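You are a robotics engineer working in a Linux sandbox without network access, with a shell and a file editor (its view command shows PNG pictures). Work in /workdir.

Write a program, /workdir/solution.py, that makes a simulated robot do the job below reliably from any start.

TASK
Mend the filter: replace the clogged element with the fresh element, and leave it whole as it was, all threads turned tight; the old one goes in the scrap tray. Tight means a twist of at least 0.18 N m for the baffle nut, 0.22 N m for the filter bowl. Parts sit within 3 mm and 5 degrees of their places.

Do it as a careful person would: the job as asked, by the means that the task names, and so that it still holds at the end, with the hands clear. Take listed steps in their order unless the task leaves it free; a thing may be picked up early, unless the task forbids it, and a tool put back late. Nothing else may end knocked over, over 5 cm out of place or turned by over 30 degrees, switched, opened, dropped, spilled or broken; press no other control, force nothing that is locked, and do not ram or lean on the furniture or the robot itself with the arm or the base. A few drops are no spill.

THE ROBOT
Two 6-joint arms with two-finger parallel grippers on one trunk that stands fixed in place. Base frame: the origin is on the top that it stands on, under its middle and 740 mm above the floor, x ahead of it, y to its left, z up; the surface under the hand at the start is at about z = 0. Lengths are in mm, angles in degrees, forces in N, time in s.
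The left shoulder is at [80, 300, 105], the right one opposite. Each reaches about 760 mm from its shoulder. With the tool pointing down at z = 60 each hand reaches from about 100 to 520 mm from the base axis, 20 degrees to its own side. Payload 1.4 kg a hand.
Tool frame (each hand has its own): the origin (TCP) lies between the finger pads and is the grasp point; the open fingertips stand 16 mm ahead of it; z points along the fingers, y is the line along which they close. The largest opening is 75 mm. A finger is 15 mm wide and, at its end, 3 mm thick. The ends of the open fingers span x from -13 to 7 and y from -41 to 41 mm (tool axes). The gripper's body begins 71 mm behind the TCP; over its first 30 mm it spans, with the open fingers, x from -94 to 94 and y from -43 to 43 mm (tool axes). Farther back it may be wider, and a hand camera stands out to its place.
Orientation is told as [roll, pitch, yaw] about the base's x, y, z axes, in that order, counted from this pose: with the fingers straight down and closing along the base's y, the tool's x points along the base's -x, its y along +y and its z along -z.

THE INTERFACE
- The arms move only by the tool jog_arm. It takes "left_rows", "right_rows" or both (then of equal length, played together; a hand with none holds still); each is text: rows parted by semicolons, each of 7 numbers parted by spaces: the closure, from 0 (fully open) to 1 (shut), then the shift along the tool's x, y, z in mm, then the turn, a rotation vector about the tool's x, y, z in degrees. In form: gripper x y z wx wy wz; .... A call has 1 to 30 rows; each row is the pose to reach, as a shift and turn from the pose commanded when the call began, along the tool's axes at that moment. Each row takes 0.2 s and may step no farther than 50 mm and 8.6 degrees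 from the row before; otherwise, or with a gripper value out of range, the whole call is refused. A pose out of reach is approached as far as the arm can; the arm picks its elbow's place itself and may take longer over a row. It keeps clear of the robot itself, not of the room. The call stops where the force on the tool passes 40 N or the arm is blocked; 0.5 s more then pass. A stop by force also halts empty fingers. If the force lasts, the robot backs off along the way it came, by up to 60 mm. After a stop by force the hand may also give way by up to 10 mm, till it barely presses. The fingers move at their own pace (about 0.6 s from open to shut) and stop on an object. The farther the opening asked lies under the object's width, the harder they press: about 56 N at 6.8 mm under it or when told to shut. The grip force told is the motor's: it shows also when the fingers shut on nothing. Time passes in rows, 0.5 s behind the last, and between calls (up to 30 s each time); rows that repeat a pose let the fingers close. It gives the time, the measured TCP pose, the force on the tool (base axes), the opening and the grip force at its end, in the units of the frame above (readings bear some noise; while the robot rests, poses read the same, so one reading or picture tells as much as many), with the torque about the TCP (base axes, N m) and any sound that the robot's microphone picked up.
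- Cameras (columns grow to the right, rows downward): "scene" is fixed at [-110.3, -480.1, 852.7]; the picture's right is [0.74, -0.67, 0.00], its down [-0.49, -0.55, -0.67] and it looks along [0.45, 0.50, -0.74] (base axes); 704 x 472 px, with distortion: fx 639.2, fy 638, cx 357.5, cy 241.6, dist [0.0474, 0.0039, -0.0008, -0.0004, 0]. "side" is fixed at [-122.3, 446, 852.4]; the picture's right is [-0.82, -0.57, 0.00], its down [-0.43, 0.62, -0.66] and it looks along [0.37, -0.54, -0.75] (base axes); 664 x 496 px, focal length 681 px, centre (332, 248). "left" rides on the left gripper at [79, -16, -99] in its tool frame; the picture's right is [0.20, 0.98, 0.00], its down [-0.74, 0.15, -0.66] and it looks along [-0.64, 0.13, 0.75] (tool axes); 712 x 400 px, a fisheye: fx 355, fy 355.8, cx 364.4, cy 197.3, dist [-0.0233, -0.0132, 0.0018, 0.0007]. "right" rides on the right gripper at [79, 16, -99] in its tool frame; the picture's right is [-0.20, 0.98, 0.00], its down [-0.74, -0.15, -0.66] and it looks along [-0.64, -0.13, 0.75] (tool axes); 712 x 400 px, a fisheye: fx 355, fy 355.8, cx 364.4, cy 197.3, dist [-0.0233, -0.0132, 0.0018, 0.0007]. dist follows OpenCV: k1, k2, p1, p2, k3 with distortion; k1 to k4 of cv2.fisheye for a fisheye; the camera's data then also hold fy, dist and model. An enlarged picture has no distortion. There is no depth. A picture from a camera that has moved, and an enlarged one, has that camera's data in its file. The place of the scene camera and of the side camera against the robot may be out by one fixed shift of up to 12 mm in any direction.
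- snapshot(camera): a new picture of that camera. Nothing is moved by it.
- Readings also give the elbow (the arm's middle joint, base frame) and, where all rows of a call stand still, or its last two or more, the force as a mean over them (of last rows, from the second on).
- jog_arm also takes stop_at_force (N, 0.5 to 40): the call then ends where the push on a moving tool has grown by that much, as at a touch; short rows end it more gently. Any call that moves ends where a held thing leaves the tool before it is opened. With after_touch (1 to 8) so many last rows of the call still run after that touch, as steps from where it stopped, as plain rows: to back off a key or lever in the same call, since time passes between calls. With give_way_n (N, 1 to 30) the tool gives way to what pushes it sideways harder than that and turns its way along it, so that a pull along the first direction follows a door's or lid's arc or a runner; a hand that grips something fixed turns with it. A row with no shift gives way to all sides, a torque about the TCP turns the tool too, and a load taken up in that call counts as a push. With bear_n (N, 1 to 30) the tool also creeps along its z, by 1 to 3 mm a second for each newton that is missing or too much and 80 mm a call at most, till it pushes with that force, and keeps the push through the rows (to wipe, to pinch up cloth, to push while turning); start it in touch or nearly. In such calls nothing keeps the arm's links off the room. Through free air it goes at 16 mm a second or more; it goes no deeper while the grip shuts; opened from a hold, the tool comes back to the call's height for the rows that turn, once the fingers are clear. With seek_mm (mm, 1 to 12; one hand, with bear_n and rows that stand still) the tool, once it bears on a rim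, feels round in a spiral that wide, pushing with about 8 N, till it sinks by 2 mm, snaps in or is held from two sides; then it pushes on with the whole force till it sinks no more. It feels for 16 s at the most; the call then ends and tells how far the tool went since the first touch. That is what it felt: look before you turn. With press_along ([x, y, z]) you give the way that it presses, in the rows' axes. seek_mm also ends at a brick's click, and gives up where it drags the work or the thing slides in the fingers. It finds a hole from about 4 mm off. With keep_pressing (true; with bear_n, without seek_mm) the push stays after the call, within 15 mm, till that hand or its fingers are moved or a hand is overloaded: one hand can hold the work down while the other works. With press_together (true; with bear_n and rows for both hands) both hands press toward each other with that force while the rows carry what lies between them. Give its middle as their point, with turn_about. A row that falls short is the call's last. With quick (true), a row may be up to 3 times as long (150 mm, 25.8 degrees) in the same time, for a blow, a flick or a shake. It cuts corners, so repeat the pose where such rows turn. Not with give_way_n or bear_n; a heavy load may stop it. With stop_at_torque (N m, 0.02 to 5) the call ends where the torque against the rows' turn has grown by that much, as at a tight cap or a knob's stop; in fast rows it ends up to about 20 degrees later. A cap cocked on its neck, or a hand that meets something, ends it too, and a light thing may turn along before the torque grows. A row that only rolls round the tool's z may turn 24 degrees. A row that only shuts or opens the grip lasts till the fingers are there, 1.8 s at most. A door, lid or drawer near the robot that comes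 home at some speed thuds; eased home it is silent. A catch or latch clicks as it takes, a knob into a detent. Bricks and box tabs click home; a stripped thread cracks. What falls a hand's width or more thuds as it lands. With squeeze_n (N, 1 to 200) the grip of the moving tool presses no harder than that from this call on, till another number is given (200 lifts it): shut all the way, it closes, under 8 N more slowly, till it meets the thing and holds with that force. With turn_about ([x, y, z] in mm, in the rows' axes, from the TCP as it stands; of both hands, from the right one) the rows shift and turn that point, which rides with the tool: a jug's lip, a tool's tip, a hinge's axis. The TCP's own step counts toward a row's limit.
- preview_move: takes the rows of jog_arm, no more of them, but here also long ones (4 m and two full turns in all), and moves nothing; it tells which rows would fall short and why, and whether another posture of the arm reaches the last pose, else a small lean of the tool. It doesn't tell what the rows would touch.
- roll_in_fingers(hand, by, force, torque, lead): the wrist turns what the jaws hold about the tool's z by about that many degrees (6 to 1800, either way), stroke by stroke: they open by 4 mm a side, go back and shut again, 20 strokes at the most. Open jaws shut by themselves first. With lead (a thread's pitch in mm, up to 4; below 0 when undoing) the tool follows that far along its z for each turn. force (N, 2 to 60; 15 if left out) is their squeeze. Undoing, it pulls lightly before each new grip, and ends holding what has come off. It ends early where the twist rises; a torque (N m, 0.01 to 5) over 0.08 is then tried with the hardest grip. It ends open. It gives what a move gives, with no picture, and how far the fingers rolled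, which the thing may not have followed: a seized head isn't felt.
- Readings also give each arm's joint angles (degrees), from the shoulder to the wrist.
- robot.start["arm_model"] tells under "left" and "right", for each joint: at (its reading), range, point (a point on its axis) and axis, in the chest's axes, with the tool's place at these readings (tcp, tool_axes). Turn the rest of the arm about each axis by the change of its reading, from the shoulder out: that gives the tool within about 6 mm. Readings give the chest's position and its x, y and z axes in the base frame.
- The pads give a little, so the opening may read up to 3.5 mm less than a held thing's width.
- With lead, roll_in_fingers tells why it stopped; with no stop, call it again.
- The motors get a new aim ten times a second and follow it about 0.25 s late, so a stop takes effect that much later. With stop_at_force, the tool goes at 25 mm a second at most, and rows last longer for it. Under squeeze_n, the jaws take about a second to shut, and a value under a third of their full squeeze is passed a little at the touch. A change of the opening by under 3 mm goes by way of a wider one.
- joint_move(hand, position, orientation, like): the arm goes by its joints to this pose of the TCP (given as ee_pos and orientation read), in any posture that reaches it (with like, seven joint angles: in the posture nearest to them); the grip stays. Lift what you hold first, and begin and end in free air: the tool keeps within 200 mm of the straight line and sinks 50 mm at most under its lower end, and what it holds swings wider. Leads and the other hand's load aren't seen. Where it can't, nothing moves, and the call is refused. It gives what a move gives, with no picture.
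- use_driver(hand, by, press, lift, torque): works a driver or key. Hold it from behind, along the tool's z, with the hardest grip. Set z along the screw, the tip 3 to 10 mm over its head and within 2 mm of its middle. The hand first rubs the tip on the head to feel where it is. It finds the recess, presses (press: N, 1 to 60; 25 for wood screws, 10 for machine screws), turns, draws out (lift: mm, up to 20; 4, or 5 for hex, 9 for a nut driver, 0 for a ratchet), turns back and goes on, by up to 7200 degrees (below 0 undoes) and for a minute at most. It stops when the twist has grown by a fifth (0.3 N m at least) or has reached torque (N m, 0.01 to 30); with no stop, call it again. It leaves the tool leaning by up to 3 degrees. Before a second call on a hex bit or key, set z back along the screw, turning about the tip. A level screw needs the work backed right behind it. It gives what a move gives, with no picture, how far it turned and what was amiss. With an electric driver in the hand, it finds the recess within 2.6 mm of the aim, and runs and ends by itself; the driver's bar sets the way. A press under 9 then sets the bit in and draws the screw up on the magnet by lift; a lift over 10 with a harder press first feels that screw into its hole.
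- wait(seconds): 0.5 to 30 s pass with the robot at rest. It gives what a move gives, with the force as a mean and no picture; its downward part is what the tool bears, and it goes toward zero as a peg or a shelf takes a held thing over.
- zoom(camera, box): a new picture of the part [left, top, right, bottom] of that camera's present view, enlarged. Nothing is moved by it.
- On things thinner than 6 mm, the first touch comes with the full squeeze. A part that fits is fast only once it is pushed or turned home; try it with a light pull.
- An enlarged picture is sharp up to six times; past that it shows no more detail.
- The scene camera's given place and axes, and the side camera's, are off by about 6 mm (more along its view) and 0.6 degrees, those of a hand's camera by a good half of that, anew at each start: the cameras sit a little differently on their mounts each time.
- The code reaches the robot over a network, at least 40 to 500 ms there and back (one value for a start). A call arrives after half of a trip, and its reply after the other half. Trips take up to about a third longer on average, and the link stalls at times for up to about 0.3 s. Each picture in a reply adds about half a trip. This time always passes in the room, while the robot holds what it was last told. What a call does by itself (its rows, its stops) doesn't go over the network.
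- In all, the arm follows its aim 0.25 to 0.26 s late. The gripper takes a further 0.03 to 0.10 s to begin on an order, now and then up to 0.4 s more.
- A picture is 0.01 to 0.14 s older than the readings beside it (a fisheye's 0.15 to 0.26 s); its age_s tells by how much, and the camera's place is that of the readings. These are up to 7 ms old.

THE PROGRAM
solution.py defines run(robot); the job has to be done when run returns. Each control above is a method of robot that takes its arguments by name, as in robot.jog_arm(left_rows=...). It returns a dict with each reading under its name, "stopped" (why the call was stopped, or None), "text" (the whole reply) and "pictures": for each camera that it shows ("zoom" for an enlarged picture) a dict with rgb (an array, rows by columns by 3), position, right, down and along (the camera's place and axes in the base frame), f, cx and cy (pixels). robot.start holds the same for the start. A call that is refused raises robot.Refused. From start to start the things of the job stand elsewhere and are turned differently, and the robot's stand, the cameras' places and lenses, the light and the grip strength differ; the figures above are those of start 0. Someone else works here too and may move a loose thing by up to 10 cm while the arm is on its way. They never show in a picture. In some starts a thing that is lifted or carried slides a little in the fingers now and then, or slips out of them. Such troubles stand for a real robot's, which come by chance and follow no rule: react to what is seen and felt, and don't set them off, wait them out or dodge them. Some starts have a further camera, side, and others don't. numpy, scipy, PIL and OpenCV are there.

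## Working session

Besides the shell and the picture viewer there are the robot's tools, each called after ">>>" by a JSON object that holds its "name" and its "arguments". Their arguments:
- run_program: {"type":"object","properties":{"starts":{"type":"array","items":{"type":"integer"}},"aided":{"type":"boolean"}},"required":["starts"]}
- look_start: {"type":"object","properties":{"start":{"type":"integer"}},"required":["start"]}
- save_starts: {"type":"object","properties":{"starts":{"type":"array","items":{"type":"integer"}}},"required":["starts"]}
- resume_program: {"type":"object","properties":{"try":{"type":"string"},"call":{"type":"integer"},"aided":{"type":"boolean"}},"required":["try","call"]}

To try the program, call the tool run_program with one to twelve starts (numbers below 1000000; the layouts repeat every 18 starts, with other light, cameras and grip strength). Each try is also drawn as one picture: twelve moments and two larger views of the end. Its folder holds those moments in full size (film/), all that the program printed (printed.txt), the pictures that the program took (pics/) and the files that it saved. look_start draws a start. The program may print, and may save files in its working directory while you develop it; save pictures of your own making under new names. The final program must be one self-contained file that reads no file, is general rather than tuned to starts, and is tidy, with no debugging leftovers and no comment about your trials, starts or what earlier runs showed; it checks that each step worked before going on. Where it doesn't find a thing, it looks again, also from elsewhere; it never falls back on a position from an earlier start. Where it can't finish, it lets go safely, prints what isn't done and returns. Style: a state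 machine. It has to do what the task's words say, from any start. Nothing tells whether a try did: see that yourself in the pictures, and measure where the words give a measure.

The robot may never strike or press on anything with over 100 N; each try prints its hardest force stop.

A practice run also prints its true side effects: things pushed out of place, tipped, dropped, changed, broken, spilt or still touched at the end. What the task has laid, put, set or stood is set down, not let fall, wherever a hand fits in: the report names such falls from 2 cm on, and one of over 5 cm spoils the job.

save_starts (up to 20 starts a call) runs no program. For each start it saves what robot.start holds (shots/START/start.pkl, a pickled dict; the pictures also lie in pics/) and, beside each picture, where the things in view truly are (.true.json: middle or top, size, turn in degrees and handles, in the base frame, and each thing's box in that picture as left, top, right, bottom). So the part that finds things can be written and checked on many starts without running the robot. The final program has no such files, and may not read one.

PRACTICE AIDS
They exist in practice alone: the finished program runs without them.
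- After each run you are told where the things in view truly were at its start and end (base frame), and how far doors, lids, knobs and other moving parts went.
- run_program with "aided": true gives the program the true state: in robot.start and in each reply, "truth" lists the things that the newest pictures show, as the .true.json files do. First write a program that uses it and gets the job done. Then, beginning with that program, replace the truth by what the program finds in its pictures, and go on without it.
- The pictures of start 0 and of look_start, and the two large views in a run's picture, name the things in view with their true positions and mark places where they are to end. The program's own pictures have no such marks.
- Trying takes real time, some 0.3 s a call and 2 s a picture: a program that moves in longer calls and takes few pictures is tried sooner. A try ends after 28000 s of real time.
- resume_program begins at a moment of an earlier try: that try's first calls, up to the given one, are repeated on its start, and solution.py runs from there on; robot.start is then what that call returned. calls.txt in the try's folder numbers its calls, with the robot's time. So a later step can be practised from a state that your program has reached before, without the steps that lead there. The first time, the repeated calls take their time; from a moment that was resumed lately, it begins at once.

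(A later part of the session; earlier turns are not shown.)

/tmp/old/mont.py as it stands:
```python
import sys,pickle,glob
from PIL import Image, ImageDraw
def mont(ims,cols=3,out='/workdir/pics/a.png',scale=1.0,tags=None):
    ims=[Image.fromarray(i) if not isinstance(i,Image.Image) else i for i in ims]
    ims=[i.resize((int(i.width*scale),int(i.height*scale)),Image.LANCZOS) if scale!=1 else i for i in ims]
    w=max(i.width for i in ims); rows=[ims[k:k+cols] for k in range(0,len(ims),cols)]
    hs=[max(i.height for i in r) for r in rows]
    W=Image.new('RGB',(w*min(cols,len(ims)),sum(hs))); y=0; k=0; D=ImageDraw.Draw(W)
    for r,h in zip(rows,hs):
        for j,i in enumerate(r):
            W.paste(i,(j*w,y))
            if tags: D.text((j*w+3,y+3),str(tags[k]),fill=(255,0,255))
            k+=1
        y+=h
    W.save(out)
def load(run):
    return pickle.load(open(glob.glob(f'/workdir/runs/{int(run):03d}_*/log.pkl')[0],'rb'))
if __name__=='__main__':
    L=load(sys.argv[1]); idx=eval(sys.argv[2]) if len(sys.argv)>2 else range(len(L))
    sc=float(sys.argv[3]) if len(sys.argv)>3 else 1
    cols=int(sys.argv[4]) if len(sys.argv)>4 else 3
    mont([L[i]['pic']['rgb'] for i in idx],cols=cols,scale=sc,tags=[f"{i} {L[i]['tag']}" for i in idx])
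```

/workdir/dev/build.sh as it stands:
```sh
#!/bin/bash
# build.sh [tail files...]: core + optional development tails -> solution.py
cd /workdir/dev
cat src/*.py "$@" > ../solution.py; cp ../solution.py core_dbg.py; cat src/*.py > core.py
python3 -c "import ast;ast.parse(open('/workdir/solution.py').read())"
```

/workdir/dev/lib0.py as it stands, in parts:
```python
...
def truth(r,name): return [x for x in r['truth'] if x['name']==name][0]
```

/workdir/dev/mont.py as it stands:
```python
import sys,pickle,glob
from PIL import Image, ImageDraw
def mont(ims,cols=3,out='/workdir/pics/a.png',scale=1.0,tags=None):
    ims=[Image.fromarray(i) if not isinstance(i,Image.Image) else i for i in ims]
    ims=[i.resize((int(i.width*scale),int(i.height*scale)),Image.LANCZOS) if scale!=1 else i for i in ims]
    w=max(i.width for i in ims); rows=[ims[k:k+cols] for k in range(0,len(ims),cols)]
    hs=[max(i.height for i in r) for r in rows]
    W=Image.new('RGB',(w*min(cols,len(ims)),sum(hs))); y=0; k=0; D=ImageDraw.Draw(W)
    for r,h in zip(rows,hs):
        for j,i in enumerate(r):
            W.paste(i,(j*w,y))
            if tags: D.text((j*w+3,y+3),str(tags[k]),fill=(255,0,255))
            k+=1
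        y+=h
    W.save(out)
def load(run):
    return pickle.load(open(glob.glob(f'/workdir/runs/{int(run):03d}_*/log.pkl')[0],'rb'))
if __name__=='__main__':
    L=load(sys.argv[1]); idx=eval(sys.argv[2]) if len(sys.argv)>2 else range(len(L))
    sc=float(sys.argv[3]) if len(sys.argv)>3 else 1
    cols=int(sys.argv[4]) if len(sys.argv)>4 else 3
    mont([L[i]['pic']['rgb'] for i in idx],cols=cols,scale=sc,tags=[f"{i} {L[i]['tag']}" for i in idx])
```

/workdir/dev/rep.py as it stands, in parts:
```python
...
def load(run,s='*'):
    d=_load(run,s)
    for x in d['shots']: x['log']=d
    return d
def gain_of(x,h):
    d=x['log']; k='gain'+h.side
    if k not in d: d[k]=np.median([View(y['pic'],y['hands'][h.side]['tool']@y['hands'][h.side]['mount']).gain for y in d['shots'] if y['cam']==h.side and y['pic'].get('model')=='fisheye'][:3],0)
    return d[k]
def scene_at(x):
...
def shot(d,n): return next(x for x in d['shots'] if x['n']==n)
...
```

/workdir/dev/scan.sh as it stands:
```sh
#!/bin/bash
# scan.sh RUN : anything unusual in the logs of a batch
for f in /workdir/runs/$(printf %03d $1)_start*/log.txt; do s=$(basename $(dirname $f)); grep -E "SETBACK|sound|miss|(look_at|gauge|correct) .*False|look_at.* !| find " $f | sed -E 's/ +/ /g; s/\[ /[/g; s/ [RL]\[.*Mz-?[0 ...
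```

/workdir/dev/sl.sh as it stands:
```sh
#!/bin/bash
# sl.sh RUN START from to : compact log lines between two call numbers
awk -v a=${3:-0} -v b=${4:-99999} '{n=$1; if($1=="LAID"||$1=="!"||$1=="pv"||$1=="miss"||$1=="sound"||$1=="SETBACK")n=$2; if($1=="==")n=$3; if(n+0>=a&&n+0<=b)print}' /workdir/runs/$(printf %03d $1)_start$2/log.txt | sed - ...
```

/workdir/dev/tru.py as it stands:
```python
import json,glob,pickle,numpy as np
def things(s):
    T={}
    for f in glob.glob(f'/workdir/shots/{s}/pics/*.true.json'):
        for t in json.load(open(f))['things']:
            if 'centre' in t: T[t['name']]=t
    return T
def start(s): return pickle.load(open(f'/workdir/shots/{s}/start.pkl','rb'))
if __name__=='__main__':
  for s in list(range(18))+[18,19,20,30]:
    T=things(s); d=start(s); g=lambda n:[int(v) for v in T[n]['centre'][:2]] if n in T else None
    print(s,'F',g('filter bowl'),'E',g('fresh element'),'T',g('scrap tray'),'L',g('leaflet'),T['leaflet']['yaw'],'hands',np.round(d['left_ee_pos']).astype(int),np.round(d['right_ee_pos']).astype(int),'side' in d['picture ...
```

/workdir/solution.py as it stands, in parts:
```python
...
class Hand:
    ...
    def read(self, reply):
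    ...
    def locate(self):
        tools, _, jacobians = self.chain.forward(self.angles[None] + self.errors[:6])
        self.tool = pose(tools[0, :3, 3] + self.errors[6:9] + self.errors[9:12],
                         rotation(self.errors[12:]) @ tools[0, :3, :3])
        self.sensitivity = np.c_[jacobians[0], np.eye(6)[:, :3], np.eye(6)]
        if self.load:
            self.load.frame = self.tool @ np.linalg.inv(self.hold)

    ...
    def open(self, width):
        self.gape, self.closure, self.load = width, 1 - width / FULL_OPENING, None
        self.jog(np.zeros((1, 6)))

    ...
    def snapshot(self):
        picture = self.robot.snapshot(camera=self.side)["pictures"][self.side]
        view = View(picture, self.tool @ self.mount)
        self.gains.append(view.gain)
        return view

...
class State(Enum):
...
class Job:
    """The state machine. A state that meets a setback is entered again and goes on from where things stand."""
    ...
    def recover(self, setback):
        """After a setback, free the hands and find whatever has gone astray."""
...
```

```bash
cd /workdir/dev; export OMP_NUM_THREADS=1; ./scan.sh 44 120 3
python3 - <<'E'
import pickle,numpy as np
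d=pickle.load(open('/workdir/runs/043_start251/log.pkl','rb')); x=next(x for x in d['shots'] if x['n']==113)
import sys; sys.path.insert(0,'.')
from tru import start
from rep import *
d=load(43,251); S,h,v=scene_at(shot(d,113)); gains={hh.side:gain_of(shot(d,113),hh).tolist() for hh in S.hands}
st=dict(hands={k:dict(mount=v['mount'].tolist(),errors=v['errors'].tolist(),spread=v['spread'].tolist(),gain=gains[k]) for k,v in x['hands'].items()},frames={k:(None if v is None else v.tolist()) for k,v in x['frames'].items()})
s0=start(0)
open('res251.py','w').write('''

STATE=%r
_init=Job.__init__
def _resumed(self,robot):
    st=dict(robot.start); st.setdefault('pictures',{}); st['pictures']=dict(st['pictures'])
    for c in('left','right','scene','side'): st['pictures'][c]=robot.robot.snapshot(camera=c)['pictures'][c]
    st.setdefault('arm_model',%r); robot.start=st
    _init(self,robot); S=self.scene
    for h in self.hands:
        d=STATE['hands'][h.side]; h.mount=np.array(d['mount']); h.errors=np.array(d['errors']); h.spread=np.array(d['spread']); h.gains=[np.array(d['gain'])]*3; h.locate()
    for t in S.things:
        if t.name not in('shoulder','mast'): f=STATE['frames'][t.name]; t.frame=None if f is None else np.array(f)
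    S.bowl.mounted=False; robot.truth.setdefault('filter bowl',dict(centre=[280,-60,0])); robot.start_F=np.array([280.,-60,0])
    def survey(): robot.F=robot.start_F; self.recover(None); return State.REMOVE_BOWL
    self.states[State.SURVEY]=survey
Job.__init__=_resumed
'''%(st,{k:{kk:np.array(vv).tolist() for kk,vv in v.items()} if isinstance(v,dict) else v for k,v in s0['arm_model'].items()}))
E
./build.sh res251.py trace.py; python3 -c "import ast;ast.parse(open('../solution.py').read())"
```

```text
251: 46 75s correct False d [0. 0. 0. -0. 0. -0.] q0.42 n15
257:  sound 183 ['heard: thud']
257:  miss 183 approach [-4.9 1.9 56.6 -0. 0.2 0.3] ['heard', 'stopped in row 24 (left hand)']
257: SETBACK 183 the baffle nut has slipped out of the fingers
259: 46 64s correct False d [0. 0. 0. 0. 0. 0.]
259: 216 367s gauge clogged False hold [-1.1 -0.1 29.4] 13 -1 q0.51 n46 me [18.6 215.5 86. ] t0 true [6. 216. 82.] t1
260: 18 27s correct False d [0. 0. 0. -0. -0. -0.] q0.41 n16
260: 46 66s correct False d [0. 0. 0. -0. -0. -0.] q0.05 n1
264: 252 430s look_at nut False q0.95 n56 me [151.7 217.4 9. ] t0 true [156. 216. 9.] t0
265: 46 62s correct False d [0. 0. 0. 0. 0. -0.]
265:  miss 187 approach [-0.8 0.6 7. 0.2 -0.2 0.4] []
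265: 209 355s gauge clogged False hold [-1.9 -0. 32.1] 14 -0 q0.51 n49 me [19.2 219. 90.8] t1 true [7. 219. 87.] t1
266: 255 421s find nut 
266: 255 421s look_at nut False q0.41 n17 me [79.7 -234.1 9. ] t0 true [80. -230. 9.] t0
267: 50 62s correct False d [0. 0. 0. 0. -0. 0.] q0.52 n27
```

>>> {"name": "resume_program", "arguments": {"try": "043_start251", "call": 110, "aided": true}}

```text
start 251: the program ran to its end; ended at 1058 s after 428 calls; force stops 0; side effects: none; picture: runs/045_start251/film.png
truly, at the start (base frame, mm): fresh element middle [137.0, -254.0, 20.0], turned -75.0 degrees; baffle nut middle [280.0, -60.0, 99.0], turned -90.0 degrees; filter bowl middle [280.0, -60.0, 99.0], turned -90.0 degrees; clogged element middle [280.0, -60.0, 70.0], turned -90.0 degrees; scrap tray top [290.0, 160.0, 4.0], turned -90.0 degrees; scrap tray middle [290.0, 160.0, 13.0], turned -90.0 degrees; leaflet middle [606.0, -99.0, 133.0], turned -96.0 degrees
truly, at the end (base frame, mm): fresh element middle [280.0, -59.0, 70.0], turned -115.0 degrees; baffle nut middle [280.0, -60.0, 99.0], turned -3.0 degrees; filter bowl middle [280.0, -60.0, 99.0], turned 143.0 degrees; clogged element middle [292.0, 160.0, 24.0], turned -63.0 degrees; scrap tray top [290.0, 160.0, 4.0], turned -90.0 degrees; scrap tray middle [290.0, 160.0, 13.0], turned -90.0 degrees
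The filter is mended.
```

```bash
cd /workdir/dev; ./sl.sh 45 251 0 85 175 | head -50; tail -3 ../runs/045_start251/printed.txt
```

```text
== SURVEY 0 cpu 0
3 218s spot bowl False q0.25 n37 me None true [198. -95. 39.] t136
6 225s spot bowl False me None true [198. -95. 39.] t136
9 229s spot bowl False me None true [198. -95. 39.] t136
14 239s spot bowl False me None true [198. -95. 39.] t136
17 243s spot bowl False me None true [198. -95. 39.] t136
20 247s spot bowl False q0.69 n103 me None true [198. -95. 39.] t136
23 255s spot bowl True q0.72 n99 me [205.4 -95.5 39. ] t136 true [198. -95. 39.] t136
23 255s find bowl 
== REMOVE_BOWL 23 cpu 12
== REMOVE_NUT 23 cpu 12
28 270s approach right tilt 0 aside -88 merit 12 rank 0
29 270s correct True R[0.2 0.3 158.6] y-40 l3 w50.8 F[-2 -1 -2] Mz-0.01 d [-0.1 0.3 -0.2 -0. -0. -0.3] q0.82 n97
32 275s correct True R[0.3 -0.2 114.2] y-40 l0 w50.8 F[0 0 1] Mz-0.01 d [0.2 -0.6 -0.1 -0. 0.1 -0. ] q0.79 n77
33 278s grip nut R[0.1 -0.4 113.2] y-40 l0 w25.2 F[0 0 1] Mz0.07 hold [0.3 0.1 23.2] 0 -0
37 291s grip nut R[-0.2 -0.3 113.2] y-39 l0 w24.2 F[0 -1 0] Mz-0.03 hold [0. 0.1 22.7] 0 -0
41 301s grip nut R[-0.8 -0.1 113.8] y-40 l0 w24.6 F[-1 0 0] Mz-0.01 hold [-0.6 -0. 22.9] -0 0
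46 313s grip nut R[-0.5 0.2 114.1] y-40 l0 w24.4 F[3 3 0] Mz-0.05 hold [-0.6 0. 22.7] -0 -0
50 323s grip nut R[0.8 -0.7 115.8] y-40 l0 w24.6 F[1 0 0] Mz-0.01 hold [1.1 0.1 23.9] 0 -0
55 334s grip nut R[0.5 -0.5 116.4] y-40 l0 w24.8 F[0 1 2] Mz-0.01 hold [0.8 -0. 23.9] -0 0
59 342s correct True R[-4.1 1.7 114.1] y-39 l0 w50.6 F[0 1 1] Mz0.01 d [-0.3 0.1 -0.3 -0.1 0. 0. ] q0.83 n82
62 348s grip nut R[-0. -0.4 119.3] y-40 l0 w25.0 F[0 0 0] Mz0.02 hold [0.2 0. 26.4] -0 -0
66 358s grip nut R[-0.7 0.4 117.1] y-39 l0 w24.9 F[-1 -1 0] Mz0.03 hold [-0.8 0. 23.7] 0 -0
70 369s grip nut R[-1.7 1.1 115.5] y-40 l0 w24.8 F[3 1 1] Mz0.00 hold [-2.1 0. 21.7] -0 -0
74 379s grip nut R[-0.7 -0. 117.1] y-39 l0 w23.8 F[0 0 0] Mz0.00 hold [-0.5 -0. 22.7] 0 0
78 389s grip nut R[-0.6 -0.1 117.7] y-40 l1 w23.9 F[-1 0 0] Mz0.02 hold [-0.4 0.2 22.9] -0 -1
83 401s grip nut R[-0.2 -0.5 119.3] y-40 l0 w24.1 F[2 3 1] Mz0.02 hold [0.2 -0.2 24. ] -0 0
END 424 1057.5 Tue Dec 22 17:03:40 2026 Tue Dec 22 17:28:31 2026
The filter is mended.
```

```bash
cd /workdir/dev; n=$(grep "== FIT_BOWL" ../runs/045_start251/log.txt | head -1 | awk '{print $3}'); ./sl.sh 45 251 $n $((n+95)) 190 | grep -vE " lift " | head -48
```

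```text
== FIT_BOWL 300 cpu 23
304 800s approach right tilt -94 aside -21 merit -4 rank 0
305 800s look_at bowl True R[208.8 -96.1 149.2] y-4 l43 w74.7 F[1 0 1] Mz-0.02 q0.70 n95 me [201.9 -95.5 37.2] t136 true [198. -95. 39.] t136
310 810s grip bowl R[209.4 -96.3 55.8] y-7 l42 w55.8 F[0 -1 1] Mz-0.02 hold [7.5 -0.1 29.9] -57 -0
312 812s gauge bowl True R[206. -97.9 86.6] y-7 l41 w55.8 F[0 0 -2] Mz-0.03 hold [10.8 0.1 30.5] -57 -0 q0.65 n96 me [200.7 -97.6 66.3] t134 true [194. -99. 69.] t134
315 818s approach right tilt -35 aside -90 merit 28 rank 0
316 818s gauge bowl True R[4.2 -170.6 85.8] y-78 l34 w55.8 F[1 0 0] Mz0.03 hold [10.6 -0. 30.3] -57 -0 q0.71 n105 me [-0.1 -150. 86.2] t58 true [-6. -143. 87.] t59
319 825s lower bowl -2.4 R[1.2 -170.6 47.5] y-78 l35 w55.7 F[0 -1 4] Mz0.06
322 830s spot bowl False q0.18 n28 me None true [-15. -137. 29.] t92
323 830s spot bowl True q0.19 n29 me [-10.5 -143.4 28.3] t91 true [-15. -137. 29.] t92
323 830s look_at bowl False R[0.6 -170.4 131.2] y-78 l36 w74.9 F[-1 0 -1] Mz-0.01 q0.19 n29 me [-10.5 -143.4 28.3] t91 true [-15. -137. 29.] t92
330 857s approach left tilt -63 aside -11 merit 6 rank 0
331 857s look_at bowl True L[-8.3 -158.1 125.3] y-80 l33 w74.9 F[0 0 0] Mz0.07 q0.20 n30 me [-11.5 -139.1 26.5] t91 true [-15. -137. 29.] t92
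335 870s grip bowl L[-10. -153.1 32.2] y-80 l28 w54.1 F[1 -2 1] Mz-0.02 hold [5.5 0.1 34.3] -51 -0
337 872s gauge bowl True L[-11. -152.2 75.6] y-80 l28 w54.1 F[-1 2 0] Mz0.01 hold [4.3 -0.2 40. ] -51 -0 q0.61 n87 me [-12.3 -143.9 71.1] t91 true [-16. -137. 71.] t92
340 879s approach left tilt -35 aside 80 merit 25 rank 0
341 879s gauge bowl True L[-157.5 134.1 82.1] y7 l35 w54.1 F[1 -2 -1] Mz-0.01 hold [4.1 -0.1 33.3] -52 0 q0.79 n107 me [-168.5 132.9 93.3] t29 true [-164. 138. 91.] t30
345 888s lower bowl 1.0 L[-156.3 134.3 46.1] y8 l36 w54.1 F[0 0 3] Mz-0.05
348 892s look_at bowl True L[-155.9 135. 127.3] y8 l36 w75.1 F[1 0 0] Mz0.04 q0.66 n54 me [-138.7 138.1 55.6] t0 true [-134. 141. 49.] t0
355 911s approach right tilt 0 aside -90 merit 8 rank 0
356 911s look_at bowl True R[-136.9 140.6 132.1] y-11 l2 w74.9 F[-1 0 0] Mz0.02 q0.90 n132 me [-141.8 138. 50.8] t0 true [-134. 141. 49.] t0
360 919s grip bowl R[-141.8 138.3 40.2] y-12 l0 w54.5 F[0 0 0] Mz-0.01 hold [-0. 0. 37.9] 0 -0
362 921s gauge bowl True R[-142.7 136.8 74.2] y-12 l1 w54.5 F[0 1 -2] Mz-0.01 hold [-1.1 0.1 38.1] 1 -1 q0.96 n136 me [-141.5 136.4 84.6] t1 true [-134. 139. 82.] t0
366 930s approach right tilt 1 aside 88 merit 15 rank 0
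367 930s correct bowl True R[-1.7 -1.7 155.1] y136 l3 w54.6 F[0 -1 -2] Mz-0.01 d [-0.6 0.6 -0.5 0.1 0.2 0.1] q0.95 n109
368 930s gauge bowl True R[-1.7 -1.7 155.1] y136 l3 w54.6 F[0 -1 -2] Mz-0.01 hold [-0.6 0.1 37.7] 1 -1 q0.89 n125 me [-2.2 -1.5 165.9] t2 true [-4. 1. 166.] t1
373 941s lower bowl 0.3 R[1.5 -0.8 94. ] y136 l2 w54.6 F[2 3 5] Mz-0.02
376 950s comes_up bowl False R[-0.2 0.2 92.4] y-40 l2 w54.3 F[0 0 1] Mz0.02
379 955s correct True R[1.3 -0.7 94.2] y135 l1 w74.8 F[0 1 1] Mz0.01 d [-0.2 -0.9 -0.1 -0.1 0.1 -0.1] q0.94 n78
380 958s grip bowl R[0.8 -1.7 93.2] y135 l2 w54.7 F[-2 -3 1] Mz-0.07 hold [-1.7 -0.3 38.1] 1 1
384 968s grip bowl R[-1.9 1.8 92.8] y136 l2 w54.9 F[1 1 0] Mz-0.01 hold [2.7 0.2 38.8] 2 -0
388 978s grip bowl R[0. 0.1 91. ] y135 l1 w54.8 F[2 1 0] Mz0.03 hold [0. 0.1 37.9] 1 -0
392 989s grip bowl R[0.7 -0.7 91.8] y135 l1 w54.3 F[1 0 0] Mz0.00 hold [-1. 0.1 39.7] 1 -0
```

```bash
cd /workdir/dev; ./build.sh; diff -r src src_044 && echo same; md5sum ../solution.py; wc -l ../solution.py; awk 'length>120' ../solution.py | wc -l; grep -nE "open\(|pickle|truth|print\(" ../solution.py | cut -c1-130; python3 -m pyflakes ../solution.py 2>&1 | head
```

```text
same
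cccde60073011368a39cdd6a3de2efd7  ../solution.py
1842 ../solution.py
0
741:        """Take in a fit in which a fixed thing seemed displaced about the TCP: in truth the tool is."""
884:    def open(self, width):
1313:                print(f"Setback in '{state.value}': {setback}")
1316:        print("Not done: " + "; ".join(left) if left else "The filter is mended.")
1392:                print(f"Setback in withdrawing: {setback}")
1449:                    hand.open(opening)
1676:        hand.open(hand.gape)
1759:        hand.open(part.opening)
python3.13: No module named pyflakes
```

>>> {"name": "run_program", "arguments": {"starts": [300,301,302,303,304,305,306,307,308,309,310,311], "aided": false}}

```text
start 300: the program ran to its end; ended at 692 s after 410 calls; force stops 0; side effects: none; picture: runs/046_start300/film.png
truly, at the start (base frame, mm): fresh element middle [168.0, -110.0, 20.0], turned 66.0 degrees; baffle nut middle [230.0, 40.0, 99.0], turned -90.0 degrees; filter bowl middle [230.0, 40.0, 99.0], turned -90.0 degrees; clogged element middle [230.0, 40.0, 70.0], turned -90.0 degrees; scrap tray top [240.0, 260.0, 4.0], turned -90.0 degrees; scrap tray middle [240.0, 260.0, 13.0], turned -90.0 degrees; leaflet middle [492.0, -83.0, 133.0], turned -84.0 degrees
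truly, at the end (base frame, mm): fresh element middle [230.0, 40.0, 70.0], turned 78.0 degrees; baffle nut middle [230.0, 40.0, 99.0], turned -10.0 degrees; filter bowl middle [230.0, 40.0, 99.0], turned 56.0 degrees; clogged element middle [248.0, 259.0, 24.0], turned -45.0 degrees; scrap tray top [240.0, 260.0, 4.0], turned -90.0 degrees; scrap tray middle [240.0, 260.0, 13.0], turned -90.0 degrees
The filter is mended.

start 301: the program ran to its end; ended at 782 s after 416 calls; force stops 0; side effects: none; picture: runs/046_start301/film.png
truly, at the start (base frame, mm): fresh element middle [163.0, -80.0, 20.0], turned 19.0 degrees; baffle nut middle [280.0, -110.0, 99.0], turned -90.0 degrees; filter bowl middle [280.0, -110.0, 99.0], turned -90.0 degrees; clogged element middle [280.0, -110.0, 70.0], turned -90.0 degrees; scrap tray top [290.0, 110.0, 4.0], turned -90.0 degrees; scrap tray middle [290.0, 110.0, 13.0], turned -90.0 degrees; leaflet middle [626.0, -180.0, 133.0], turned -84.0 degrees
truly, at the end (base frame, mm): fresh element middle [280.0, -110.0, 70.0], turned -5.0 degrees; baffle nut middle [280.0, -110.0, 99.0], turned 3.0 degrees; filter bowl middle [280.0, -110.0, 99.0], turned 53.0 degrees; clogged element middle [289.0, 111.0, 24.0], turned -71.0 degrees; scrap tray top [290.0, 110.0, 4.0], turned -90.0 degrees; scrap tray middle [290.0, 110.0, 13.0], turned -90.0 degrees
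The filter is mended.

start 302: the program ran to its end; ended at 799 s after 415 calls; force stops 0; side effects: none; picture: runs/046_start302/film.png
truly, at the start (base frame, mm): fresh element middle [355.0, 11.0, 20.0], turned -61.0 degrees; baffle nut middle [280.0, -60.0, 99.0], turned -90.0 degrees; filter bowl middle [280.0, -60.0, 99.0], turned -90.0 degrees; clogged element middle [280.0, -60.0, 70.0], turned -90.0 degrees; scrap tray top [290.0, 160.0, 4.0], turned -90.0 degrees; scrap tray middle [290.0, 160.0, 13.0], turned -90.0 degrees; leaflet middle [536.0, -121.0, 133.0], turned -90.0 degrees
truly, at the end (base frame, mm): fresh element middle [280.0, -59.0, 70.0], turned -29.0 degrees; baffle nut middle [280.0, -60.0, 99.0], turned 43.0 degrees; filter bowl middle [280.0, -60.0, 99.0], turned 49.0 degrees; clogged element middle [291.0, 160.0, 24.0], turned -62.0 degrees; scrap tray top [290.0, 160.0, 4.0], turned -90.0 degrees; scrap tray middle [290.0, 160.0, 13.0], turned -90.0 degrees
The filter is mended.

start 303: the program ran to its end; ended at 748 s after 419 calls; force stops 0; side effects: none; picture: runs/046_start303/film.png
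truly, at the start (base frame, mm): fresh element middle [224.0, -187.0, 20.0], turned -71.0 degrees; baffle nut middle [230.0, -60.0, 99.0], turned -90.0 degrees; filter bowl middle [230.0, -60.0, 99.0], turned -90.0 degrees; clogged element middle [230.0, -60.0, 70.0], turned -90.0 degrees; scrap tray top [240.0, 160.0, 4.0], turned -90.0 degrees; leaflet middle [490.0, -196.0, 133.0], turned -95.0 degrees; scrap tray middle [240.0, 160.0, 13.0], turned -90.0 degrees
truly, at the end (base frame, mm): fresh element middle [229.0, -60.0, 70.0], turned -49.0 degrees; baffle nut middle [230.0, -60.0, 99.0], turned 47.0 degrees; filter bowl middle [230.0, -60.0, 99.0], turned 57.0 degrees; clogged element middle [246.0, 158.0, 24.0], turned -65.0 degrees; scrap tray top [240.0, 160.0, 4.0], turned -90.0 degrees; scrap tray middle [240.0, 160.0, 13.0], turned -90.0 degrees; leaflet middle [490.0, -196.0, 133.0], turned -95.0 degrees
The filter is mended.

start 304: the program ran to its end; ended at 698 s after 1199 calls; force stops 0; side effects: filter bowl is still touched; picture: runs/046_start304/film.png
truly, at the start (base frame, mm): fresh element middle [397.0, -87.0, 20.0], turned -129.0 degrees; baffle nut middle [280.0, -110.0, 99.0], turned -90.0 degrees; filter bowl middle [280.0, -110.0, 99.0], turned -90.0 degrees; clogged element middle [280.0, -110.0, 70.0], turned -90.0 degrees; scrap tray top [290.0, 110.0, 4.0], turned -90.0 degrees; scrap tray middle [290.0, 110.0, 13.0], turned -90.0 degrees; leaflet middle [591.0, -10.0, 133.0], turned -107.0 degrees
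truly, at the end (base frame, mm): fresh element middle [280.0, -109.0, 70.0], turned -120.0 degrees; baffle nut middle [280.0, -110.0, 99.0], turned -19.0 degrees; filter bowl middle [217.0, -453.0, 120.0], turned -127.0 degrees; clogged element middle [294.0, 117.0, 24.0], turned -71.0 degrees; scrap tray top [290.0, 110.0, 4.0], turned -90.0 degrees; scrap tray middle [290.0, 110.0, 13.0], turned -90.0 degrees
Setback in 'screw the filter bowl on tight': the right hand has stopped 31 mm short
Setback in 'screw the filter bowl on tight': the right hand has stopped 28 mm short
Setback in 'screw the filter bowl on tight': the right hand has stopped 42 mm short
Setback in 'screw the filter bowl on tight': no hand can get there
Setback in 'screw the filter bowl on tight': no hand can get there
Setback in 'screw the filter bowl on tight': no hand can get there
Setback in 'screw the filter bowl on tight': no hand can get there
Setback in 'screw the filter bowl on tight': no hand can get there
Setback in withdrawing: the right hand has stopped 69 mm short
Not done: screw the filter bowl on tight; see that the clogged element is still in the scrap tray

start 305: the program ran to its end; ended at 756 s after 444 calls; force stops 0; side effects: none; picture: runs/046_start305/film.png
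truly, at the start (base frame, mm): fresh element middle [137.0, -254.0, 20.0], turned -75.0 degrees; baffle nut middle [280.0, -60.0, 99.0], turned -90.0 degrees; filter bowl middle [280.0, -60.0, 99.0], turned -90.0 degrees; clogged element middle [280.0, -60.0, 70.0], turned -90.0 degrees; scrap tray top [290.0, 160.0, 4.0], turned -90.0 degrees; scrap tray middle [290.0, 160.0, 13.0], turned -90.0 degrees; leaflet middle [606.0, -99.0, 133.0], turned -96.0 degrees
truly, at the end (base frame, mm): fresh element middle [280.0, -60.0, 70.0], turned -109.0 degrees; baffle nut middle [280.0, -60.0, 99.0], turned -10.0 degrees; filter bowl middle [280.0, -60.0, 99.0], turned 54.0 degrees; clogged element middle [290.0, 161.0, 24.0], turned -65.0 degrees; scrap tray top [290.0, 160.0, 4.0], turned -90.0 degrees; scrap tray middle [290.0, 160.0, 13.0], turned -90.0 degrees
The filter is mended.

start 306: the program ran to its end; ended at 796 s after 425 calls; force stops 0; side effects: none; picture: runs/046_start306/film.png
truly, at the start (base frame, mm): fresh element middle [205.0, 34.0, 20.0], turned 14.0 degrees; baffle nut middle [280.0, -60.0, 99.0], turned -90.0 degrees; filter bowl middle [280.0, -60.0, 99.0], turned -90.0 degrees; clogged element middle [280.0, -60.0, 70.0], turned -90.0 degrees; scrap tray top [290.0, 160.0, 4.0], turned -90.0 degrees; leaflet middle [521.0, -170.0, 133.0], turned -87.0 degrees; scrap tray middle [290.0, 160.0, 13.0], turned -90.0 degrees
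truly, at the end (base frame, mm): fresh element middle [280.0, -61.0, 70.0], turned -55.0 degrees; baffle nut middle [280.0, -60.0, 99.0], turned -15.0 degrees; filter bowl middle [280.0, -60.0, 99.0], turned 14.0 degrees; clogged element middle [287.0, 162.0, 24.0], turned -63.0 degrees; scrap tray top [290.0, 160.0, 4.0], turned -90.0 degrees; scrap tray middle [290.0, 160.0, 13.0], turned -90.0 degrees; leaflet middle [521.0, -170.0, 133.0], turned -87.0 degrees
The filter is mended.

start 307: the program ran to its end; ended at 771 s after 412 calls; force stops 0; side effects: none; picture: runs/046_start307/film.png
truly, at the start (base frame, mm): fresh element middle [399.0, -196.0, 20.0], turned -103.0 degrees; baffle nut middle [280.0, -110.0, 99.0], turned -90.0 degrees; filter bowl middle [280.0, -110.0, 99.0], turned -90.0 degrees; clogged element middle [280.0, -110.0, 70.0], turned -90.0 degrees; scrap tray top [290.0, 110.0, 4.0], turned -90.0 degrees; scrap tray middle [290.0, 110.0, 13.0], turned -90.0 degrees; leaflet middle [621.0, -136.0, 133.0], turned -86.0 degrees
truly, at the end (base frame, mm): fresh element middle [280.0, -110.0, 70.0], turned -78.0 degrees; baffle nut middle [280.0, -110.0, 99.0], turned -1.0 degrees; filter bowl middle [280.0, -110.0, 99.0], turned 29.0 degrees; clogged element middle [294.0, 115.0, 24.0], turned -76.0 degrees; scrap tray top [290.0, 110.0, 4.0], turned -90.0 degrees; scrap tray middle [290.0, 110.0, 13.0], turned -90.0 degrees
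The filter is mended.

start 308: the program ran to its end; ended at 881 s after 428 calls; force stops 0; side effects: none; picture: runs/046_start308/film.png
truly, at the start (base frame, mm): fresh element middle [59.0, -68.0, 20.0], turned 98.0 degrees; baffle nut middle [180.0, -10.0, 99.0], turned -90.0 degrees; filter bowl middle [180.0, -10.0, 99.0], turned -90.0 degrees; clogged element middle [180.0, -10.0, 70.0], turned -90.0 degrees; scrap tray top [190.0, 210.0, 4.0], turned -90.0 degrees; scrap tray middle [190.0, 210.0, 13.0], turned -90.0 degrees; leaflet middle [391.0, 44.0, 133.0], turned -85.0 degrees
truly, at the end (base frame, mm): fresh element middle [181.0, -10.0, 70.0], turned 63.0 degrees; baffle nut middle [180.0, -10.0, 99.0], turned 17.0 degrees; filter bowl middle [180.0, -10.0, 99.0], turned 50.0 degrees; clogged element middle [193.0, 211.0, 24.0], turned -45.0 degrees; scrap tray top [190.0, 210.0, 4.0], turned -90.0 degrees; scrap tray middle [190.0, 210.0, 13.0], turned -90.0 degrees; leaflet middle [390.0, 45.0, 133.0], turned -85.0 degrees
The filter is mended.

start 309: the program ran to its end; ended at 797 s after 452 calls; force stops 0; side effects: none; picture: runs/046_start309/film.png
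truly, at the start (base frame, mm): fresh element middle [197.0, -160.0, 20.0], turned -177.0 degrees; baffle nut middle [280.0, -10.0, 99.0], turned -90.0 degrees; filter bowl middle [280.0, -10.0, 99.0], turned -90.0 degrees; clogged element middle [280.0, -10.0, 70.0], turned -90.0 degrees; scrap tray top [290.0, 210.0, 4.0], turned -90.0 degrees; scrap tray middle [290.0, 210.0, 13.0], turned -90.0 degrees; leaflet middle [478.0, 9.0, 133.0], turned -91.0 degrees
truly, at the end (base frame, mm): fresh element middle [279.0, -10.0, 70.0], turned -147.0 degrees; baffle nut middle [280.0, -10.0, 99.0], turned 7.0 degrees; filter bowl middle [280.0, -10.0, 99.0], turned 37.0 degrees; clogged element middle [297.0, 210.0, 24.0], turned -57.0 degrees; scrap tray top [290.0, 210.0, 4.0], turned -90.0 degrees; scrap tray middle [290.0, 210.0, 13.0], turned -90.0 degrees
Setback in 'screw the baffle nut on tight': the grip on the baffle nut is 30 mm wide
Setback in 'screw the baffle nut on tight': the grip on the baffle nut is 30 mm wide
The filter is mended.

start 310: the program ran to its end; ended at 699 s after 417 calls; force stops 0; side effects: none; picture: runs/046_start310/film.png
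truly, at the start (base frame, mm): fresh element middle [274.0, -221.0, 20.0], turned 144.0 degrees; baffle nut middle [230.0, -110.0, 99.0], turned -90.0 degrees; filter bowl middle [230.0, -110.0, 99.0], turned -90.0 degrees; clogged element middle [230.0, -110.0, 70.0], turned -90.0 degrees; scrap tray top [240.0, 110.0, 4.0], turned -90.0 degrees; leaflet middle [510.0, -205.0, 133.0], turned -104.0 degrees; scrap tray middle [240.0, 110.0, 13.0], turned -90.0 degrees
truly, at the end (base frame, mm): fresh element middle [230.0, -110.0, 70.0], turned 124.0 degrees; baffle nut middle [230.0, -110.0, 99.0], turned -11.0 degrees; filter bowl middle [230.0, -110.0, 99.0], turned 57.0 degrees; clogged element middle [239.0, 115.0, 24.0], turned -71.0 degrees; scrap tray top [240.0, 110.0, 4.0], turned -90.0 degrees; scrap tray middle [240.0, 110.0, 13.0], turned -90.0 degrees; leaflet middle [510.0, -205.0, 133.0], turned -104.0 degrees
Setback in 'screw the filter bowl on tight': the filter bowl does not go down on the filter
The filter is mended.

start 311: the program ran to its end; ended at 726 s after 413 calls; force stops 0; side effects: none; picture: runs/046_start311/film.png
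truly, at the start (base frame, mm): fresh element middle [169.0, -119.0, 20.0], turned -60.0 degrees; baffle nut middle [280.0, -10.0, 99.0], turned -90.0 degrees; filter bowl middle [280.0, -10.0, 99.0], turned -90.0 degrees; clogged element middle [280.0, -10.0, 70.0], turned -90.0 degrees; scrap tray top [290.0, 210.0, 4.0], turned -90.0 degrees; scrap tray middle [290.0, 210.0, 13.0], turned -90.0 degrees; leaflet middle [627.0, -60.0, 133.0], turned -85.0 degrees
truly, at the end (base frame, mm): fresh element middle [279.0, -10.0, 70.0], turned -34.0 degrees; baffle nut middle [280.0, -10.0, 99.0], turned -8.0 degrees; filter bowl middle [280.0, -10.0, 99.0], turned 54.0 degrees; clogged element middle [298.0, 209.0, 24.0], turned -59.0 degrees; scrap tray top [290.0, 210.0, 4.0], turned -90.0 degrees; scrap tray middle [290.0, 210.0, 13.0], turned -90.0 degrees
The filter is mended.
```

```bash
cd /workdir/dev; cd ../runs/046_start304; ls; ls film; ls pics | tail -22 | tr '\n' ' '; awk '{k=$4; if(k!=p){if(p!="")printf "%s-%s %s(%ss) | ",s,l,substr(p,1,4),t; s=$1}; p=k; l=$1; t=$2} END{print s"-"l,p}' calls.txt | tr '|' '\n' | awk -F- '$1+0>318' | tr '\n' '|' | cut -c1-2600
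```

```text
calls.txt
film
film.png
pics
printed.txt
solution.py
00_0s.png
01_24s.png
02_60s.png
03_87s.png
04_118s.png
05_153s.png
06_219s.png
07_273s.png
08_342s.png
09_432s.png
10_599s.png
11_698s.png
281_zoom.json 281_zoom.png 288_zoom.json 288_zoom.png 296_zoom.json 296_zoom.png 300_zoom.json 300_zoom.png 301_zoom.json 301_zoom.png 312_zoom.json 312_zoom.png 339_zoom.json 339_zoom.png 385_zoom.json 385_zoom.png 391_zoom.json 391_zoom.png 403_zoom.json 403_zoom.png 404_zoom.json 404_zoom.png  336-336 prev(571.9s) | 337-337 jog_(572.9s) | 338-338 prev(573.0s) | 339-339 jog_(576.5s) | 340-340 zoom(576.6s) | 341-341 prev(576.8s) | 342-345 jog_(584.6s) | 346-346 zoom(584.6s) | 347-348 prev(585.0s) | 349-350 jog_(590.9s) | 351-352 prev(591.1s) | 353-354 jog_(594.6s) | 355-356 prev(594.9s) | 357-357 jog_(596.8s) | 358-359 zoom(597.1s) | 360-363 jog_(605.2s) | 364-1190 prev(682.7s) | 1191-1192 jog_(688.8s) | 1193-1197 prev(689.3s) | 1198-1199 jog_arm|
```

View /workdir/runs/046_start304/film.png

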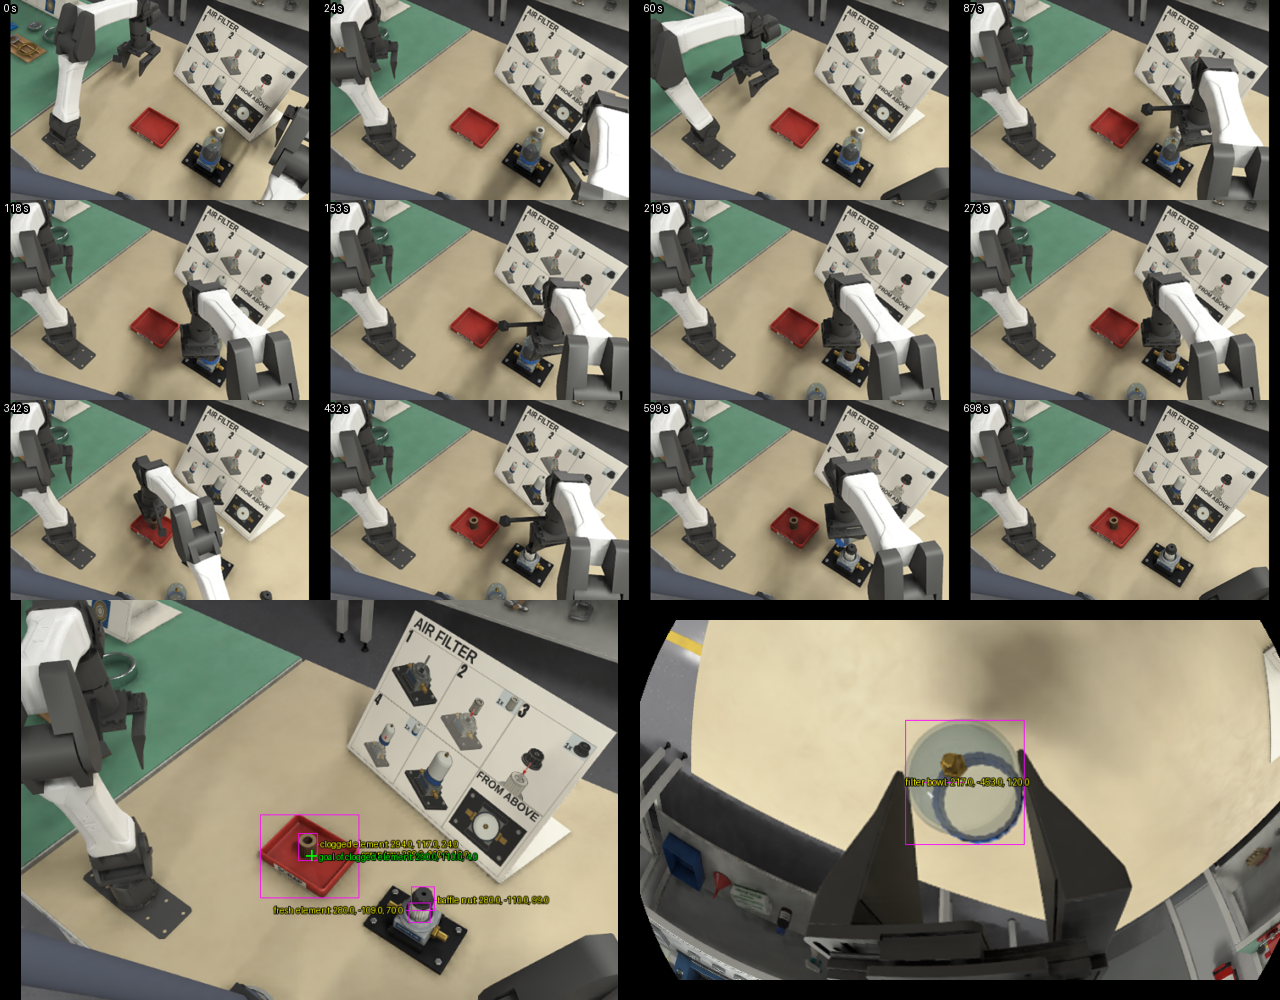

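```bash
cd /workdir/dev; cat > t63.py <<'E'
import sys,cv2,json,numpy as np
from mont import mont
d=sys.argv[1]; ims=[];tags=[]
for n in sys.argv[2:]:
    f=f'/workdir/runs/{d}/{n}.png'; im=cv2.imread(f)[...,::-1]; s=430/im.shape[0]; ims.append(np.ascontiguousarray(cv2.resize(im,None,fx=s,fy=s,interpolation=cv2.INTER_AREA))); tags.append(n)
    try: j=json.load(open(f[:-4]+'.json')); print(n,j['position'],j['along'])
    except Exception: pass
mont(ims,cols=3,tags=tags)
E
python3 t63.py 046_start304 pics/385_zoom pics/391_zoom pics/403_zoom pics/404_zoom film/10_599s; sed -n '340,366p' ../runs/046_start304/calls.txt | tr '\n' '|'
```

```text
pics/385_zoom [67.8, -157.5, 222.6] [0.3425, 0.5984, -0.7243]
pics/391_zoom [67.7, -157.1, 172.4] [0.3449, 0.6011, -0.721]
pics/403_zoom [291.6, -170.7, 251.9] [-0.2846, 0.6512, -0.7035]
pics/404_zoom [291.6, -170.7, 252.0] [-0.2844, 0.6511, -0.7037]
340 576.6 s zoom|341 576.8 s preview_move|342 578.2 s jog_arm|343 581.4 s jog_arm|344 583.0 s jog_arm|345 584.6 s jog_arm|346 584.6 s zoom|347 584.9 s preview_move|348 585.0 s preview_move|349 588.9 s jog_arm|350 590.9 s jog_arm|351 591.0 s preview_move|352 591.1 s preview_move|353 593.0 s jog_arm|354 594.6 s jog_arm|355 594.7 s preview_move|356 594.9 s preview_move|357 596.8 s jog_arm|358 596.9 s zoom|359 597.1 s zoom|360 599.0 s jog_arm|361 600.1 s jog_arm|362 603.6 s jog_arm|363 605.2 s jog_arm|364 605.3 s preview_move|365 605.4 s preview_move|366 605.5 s preview_move|
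```

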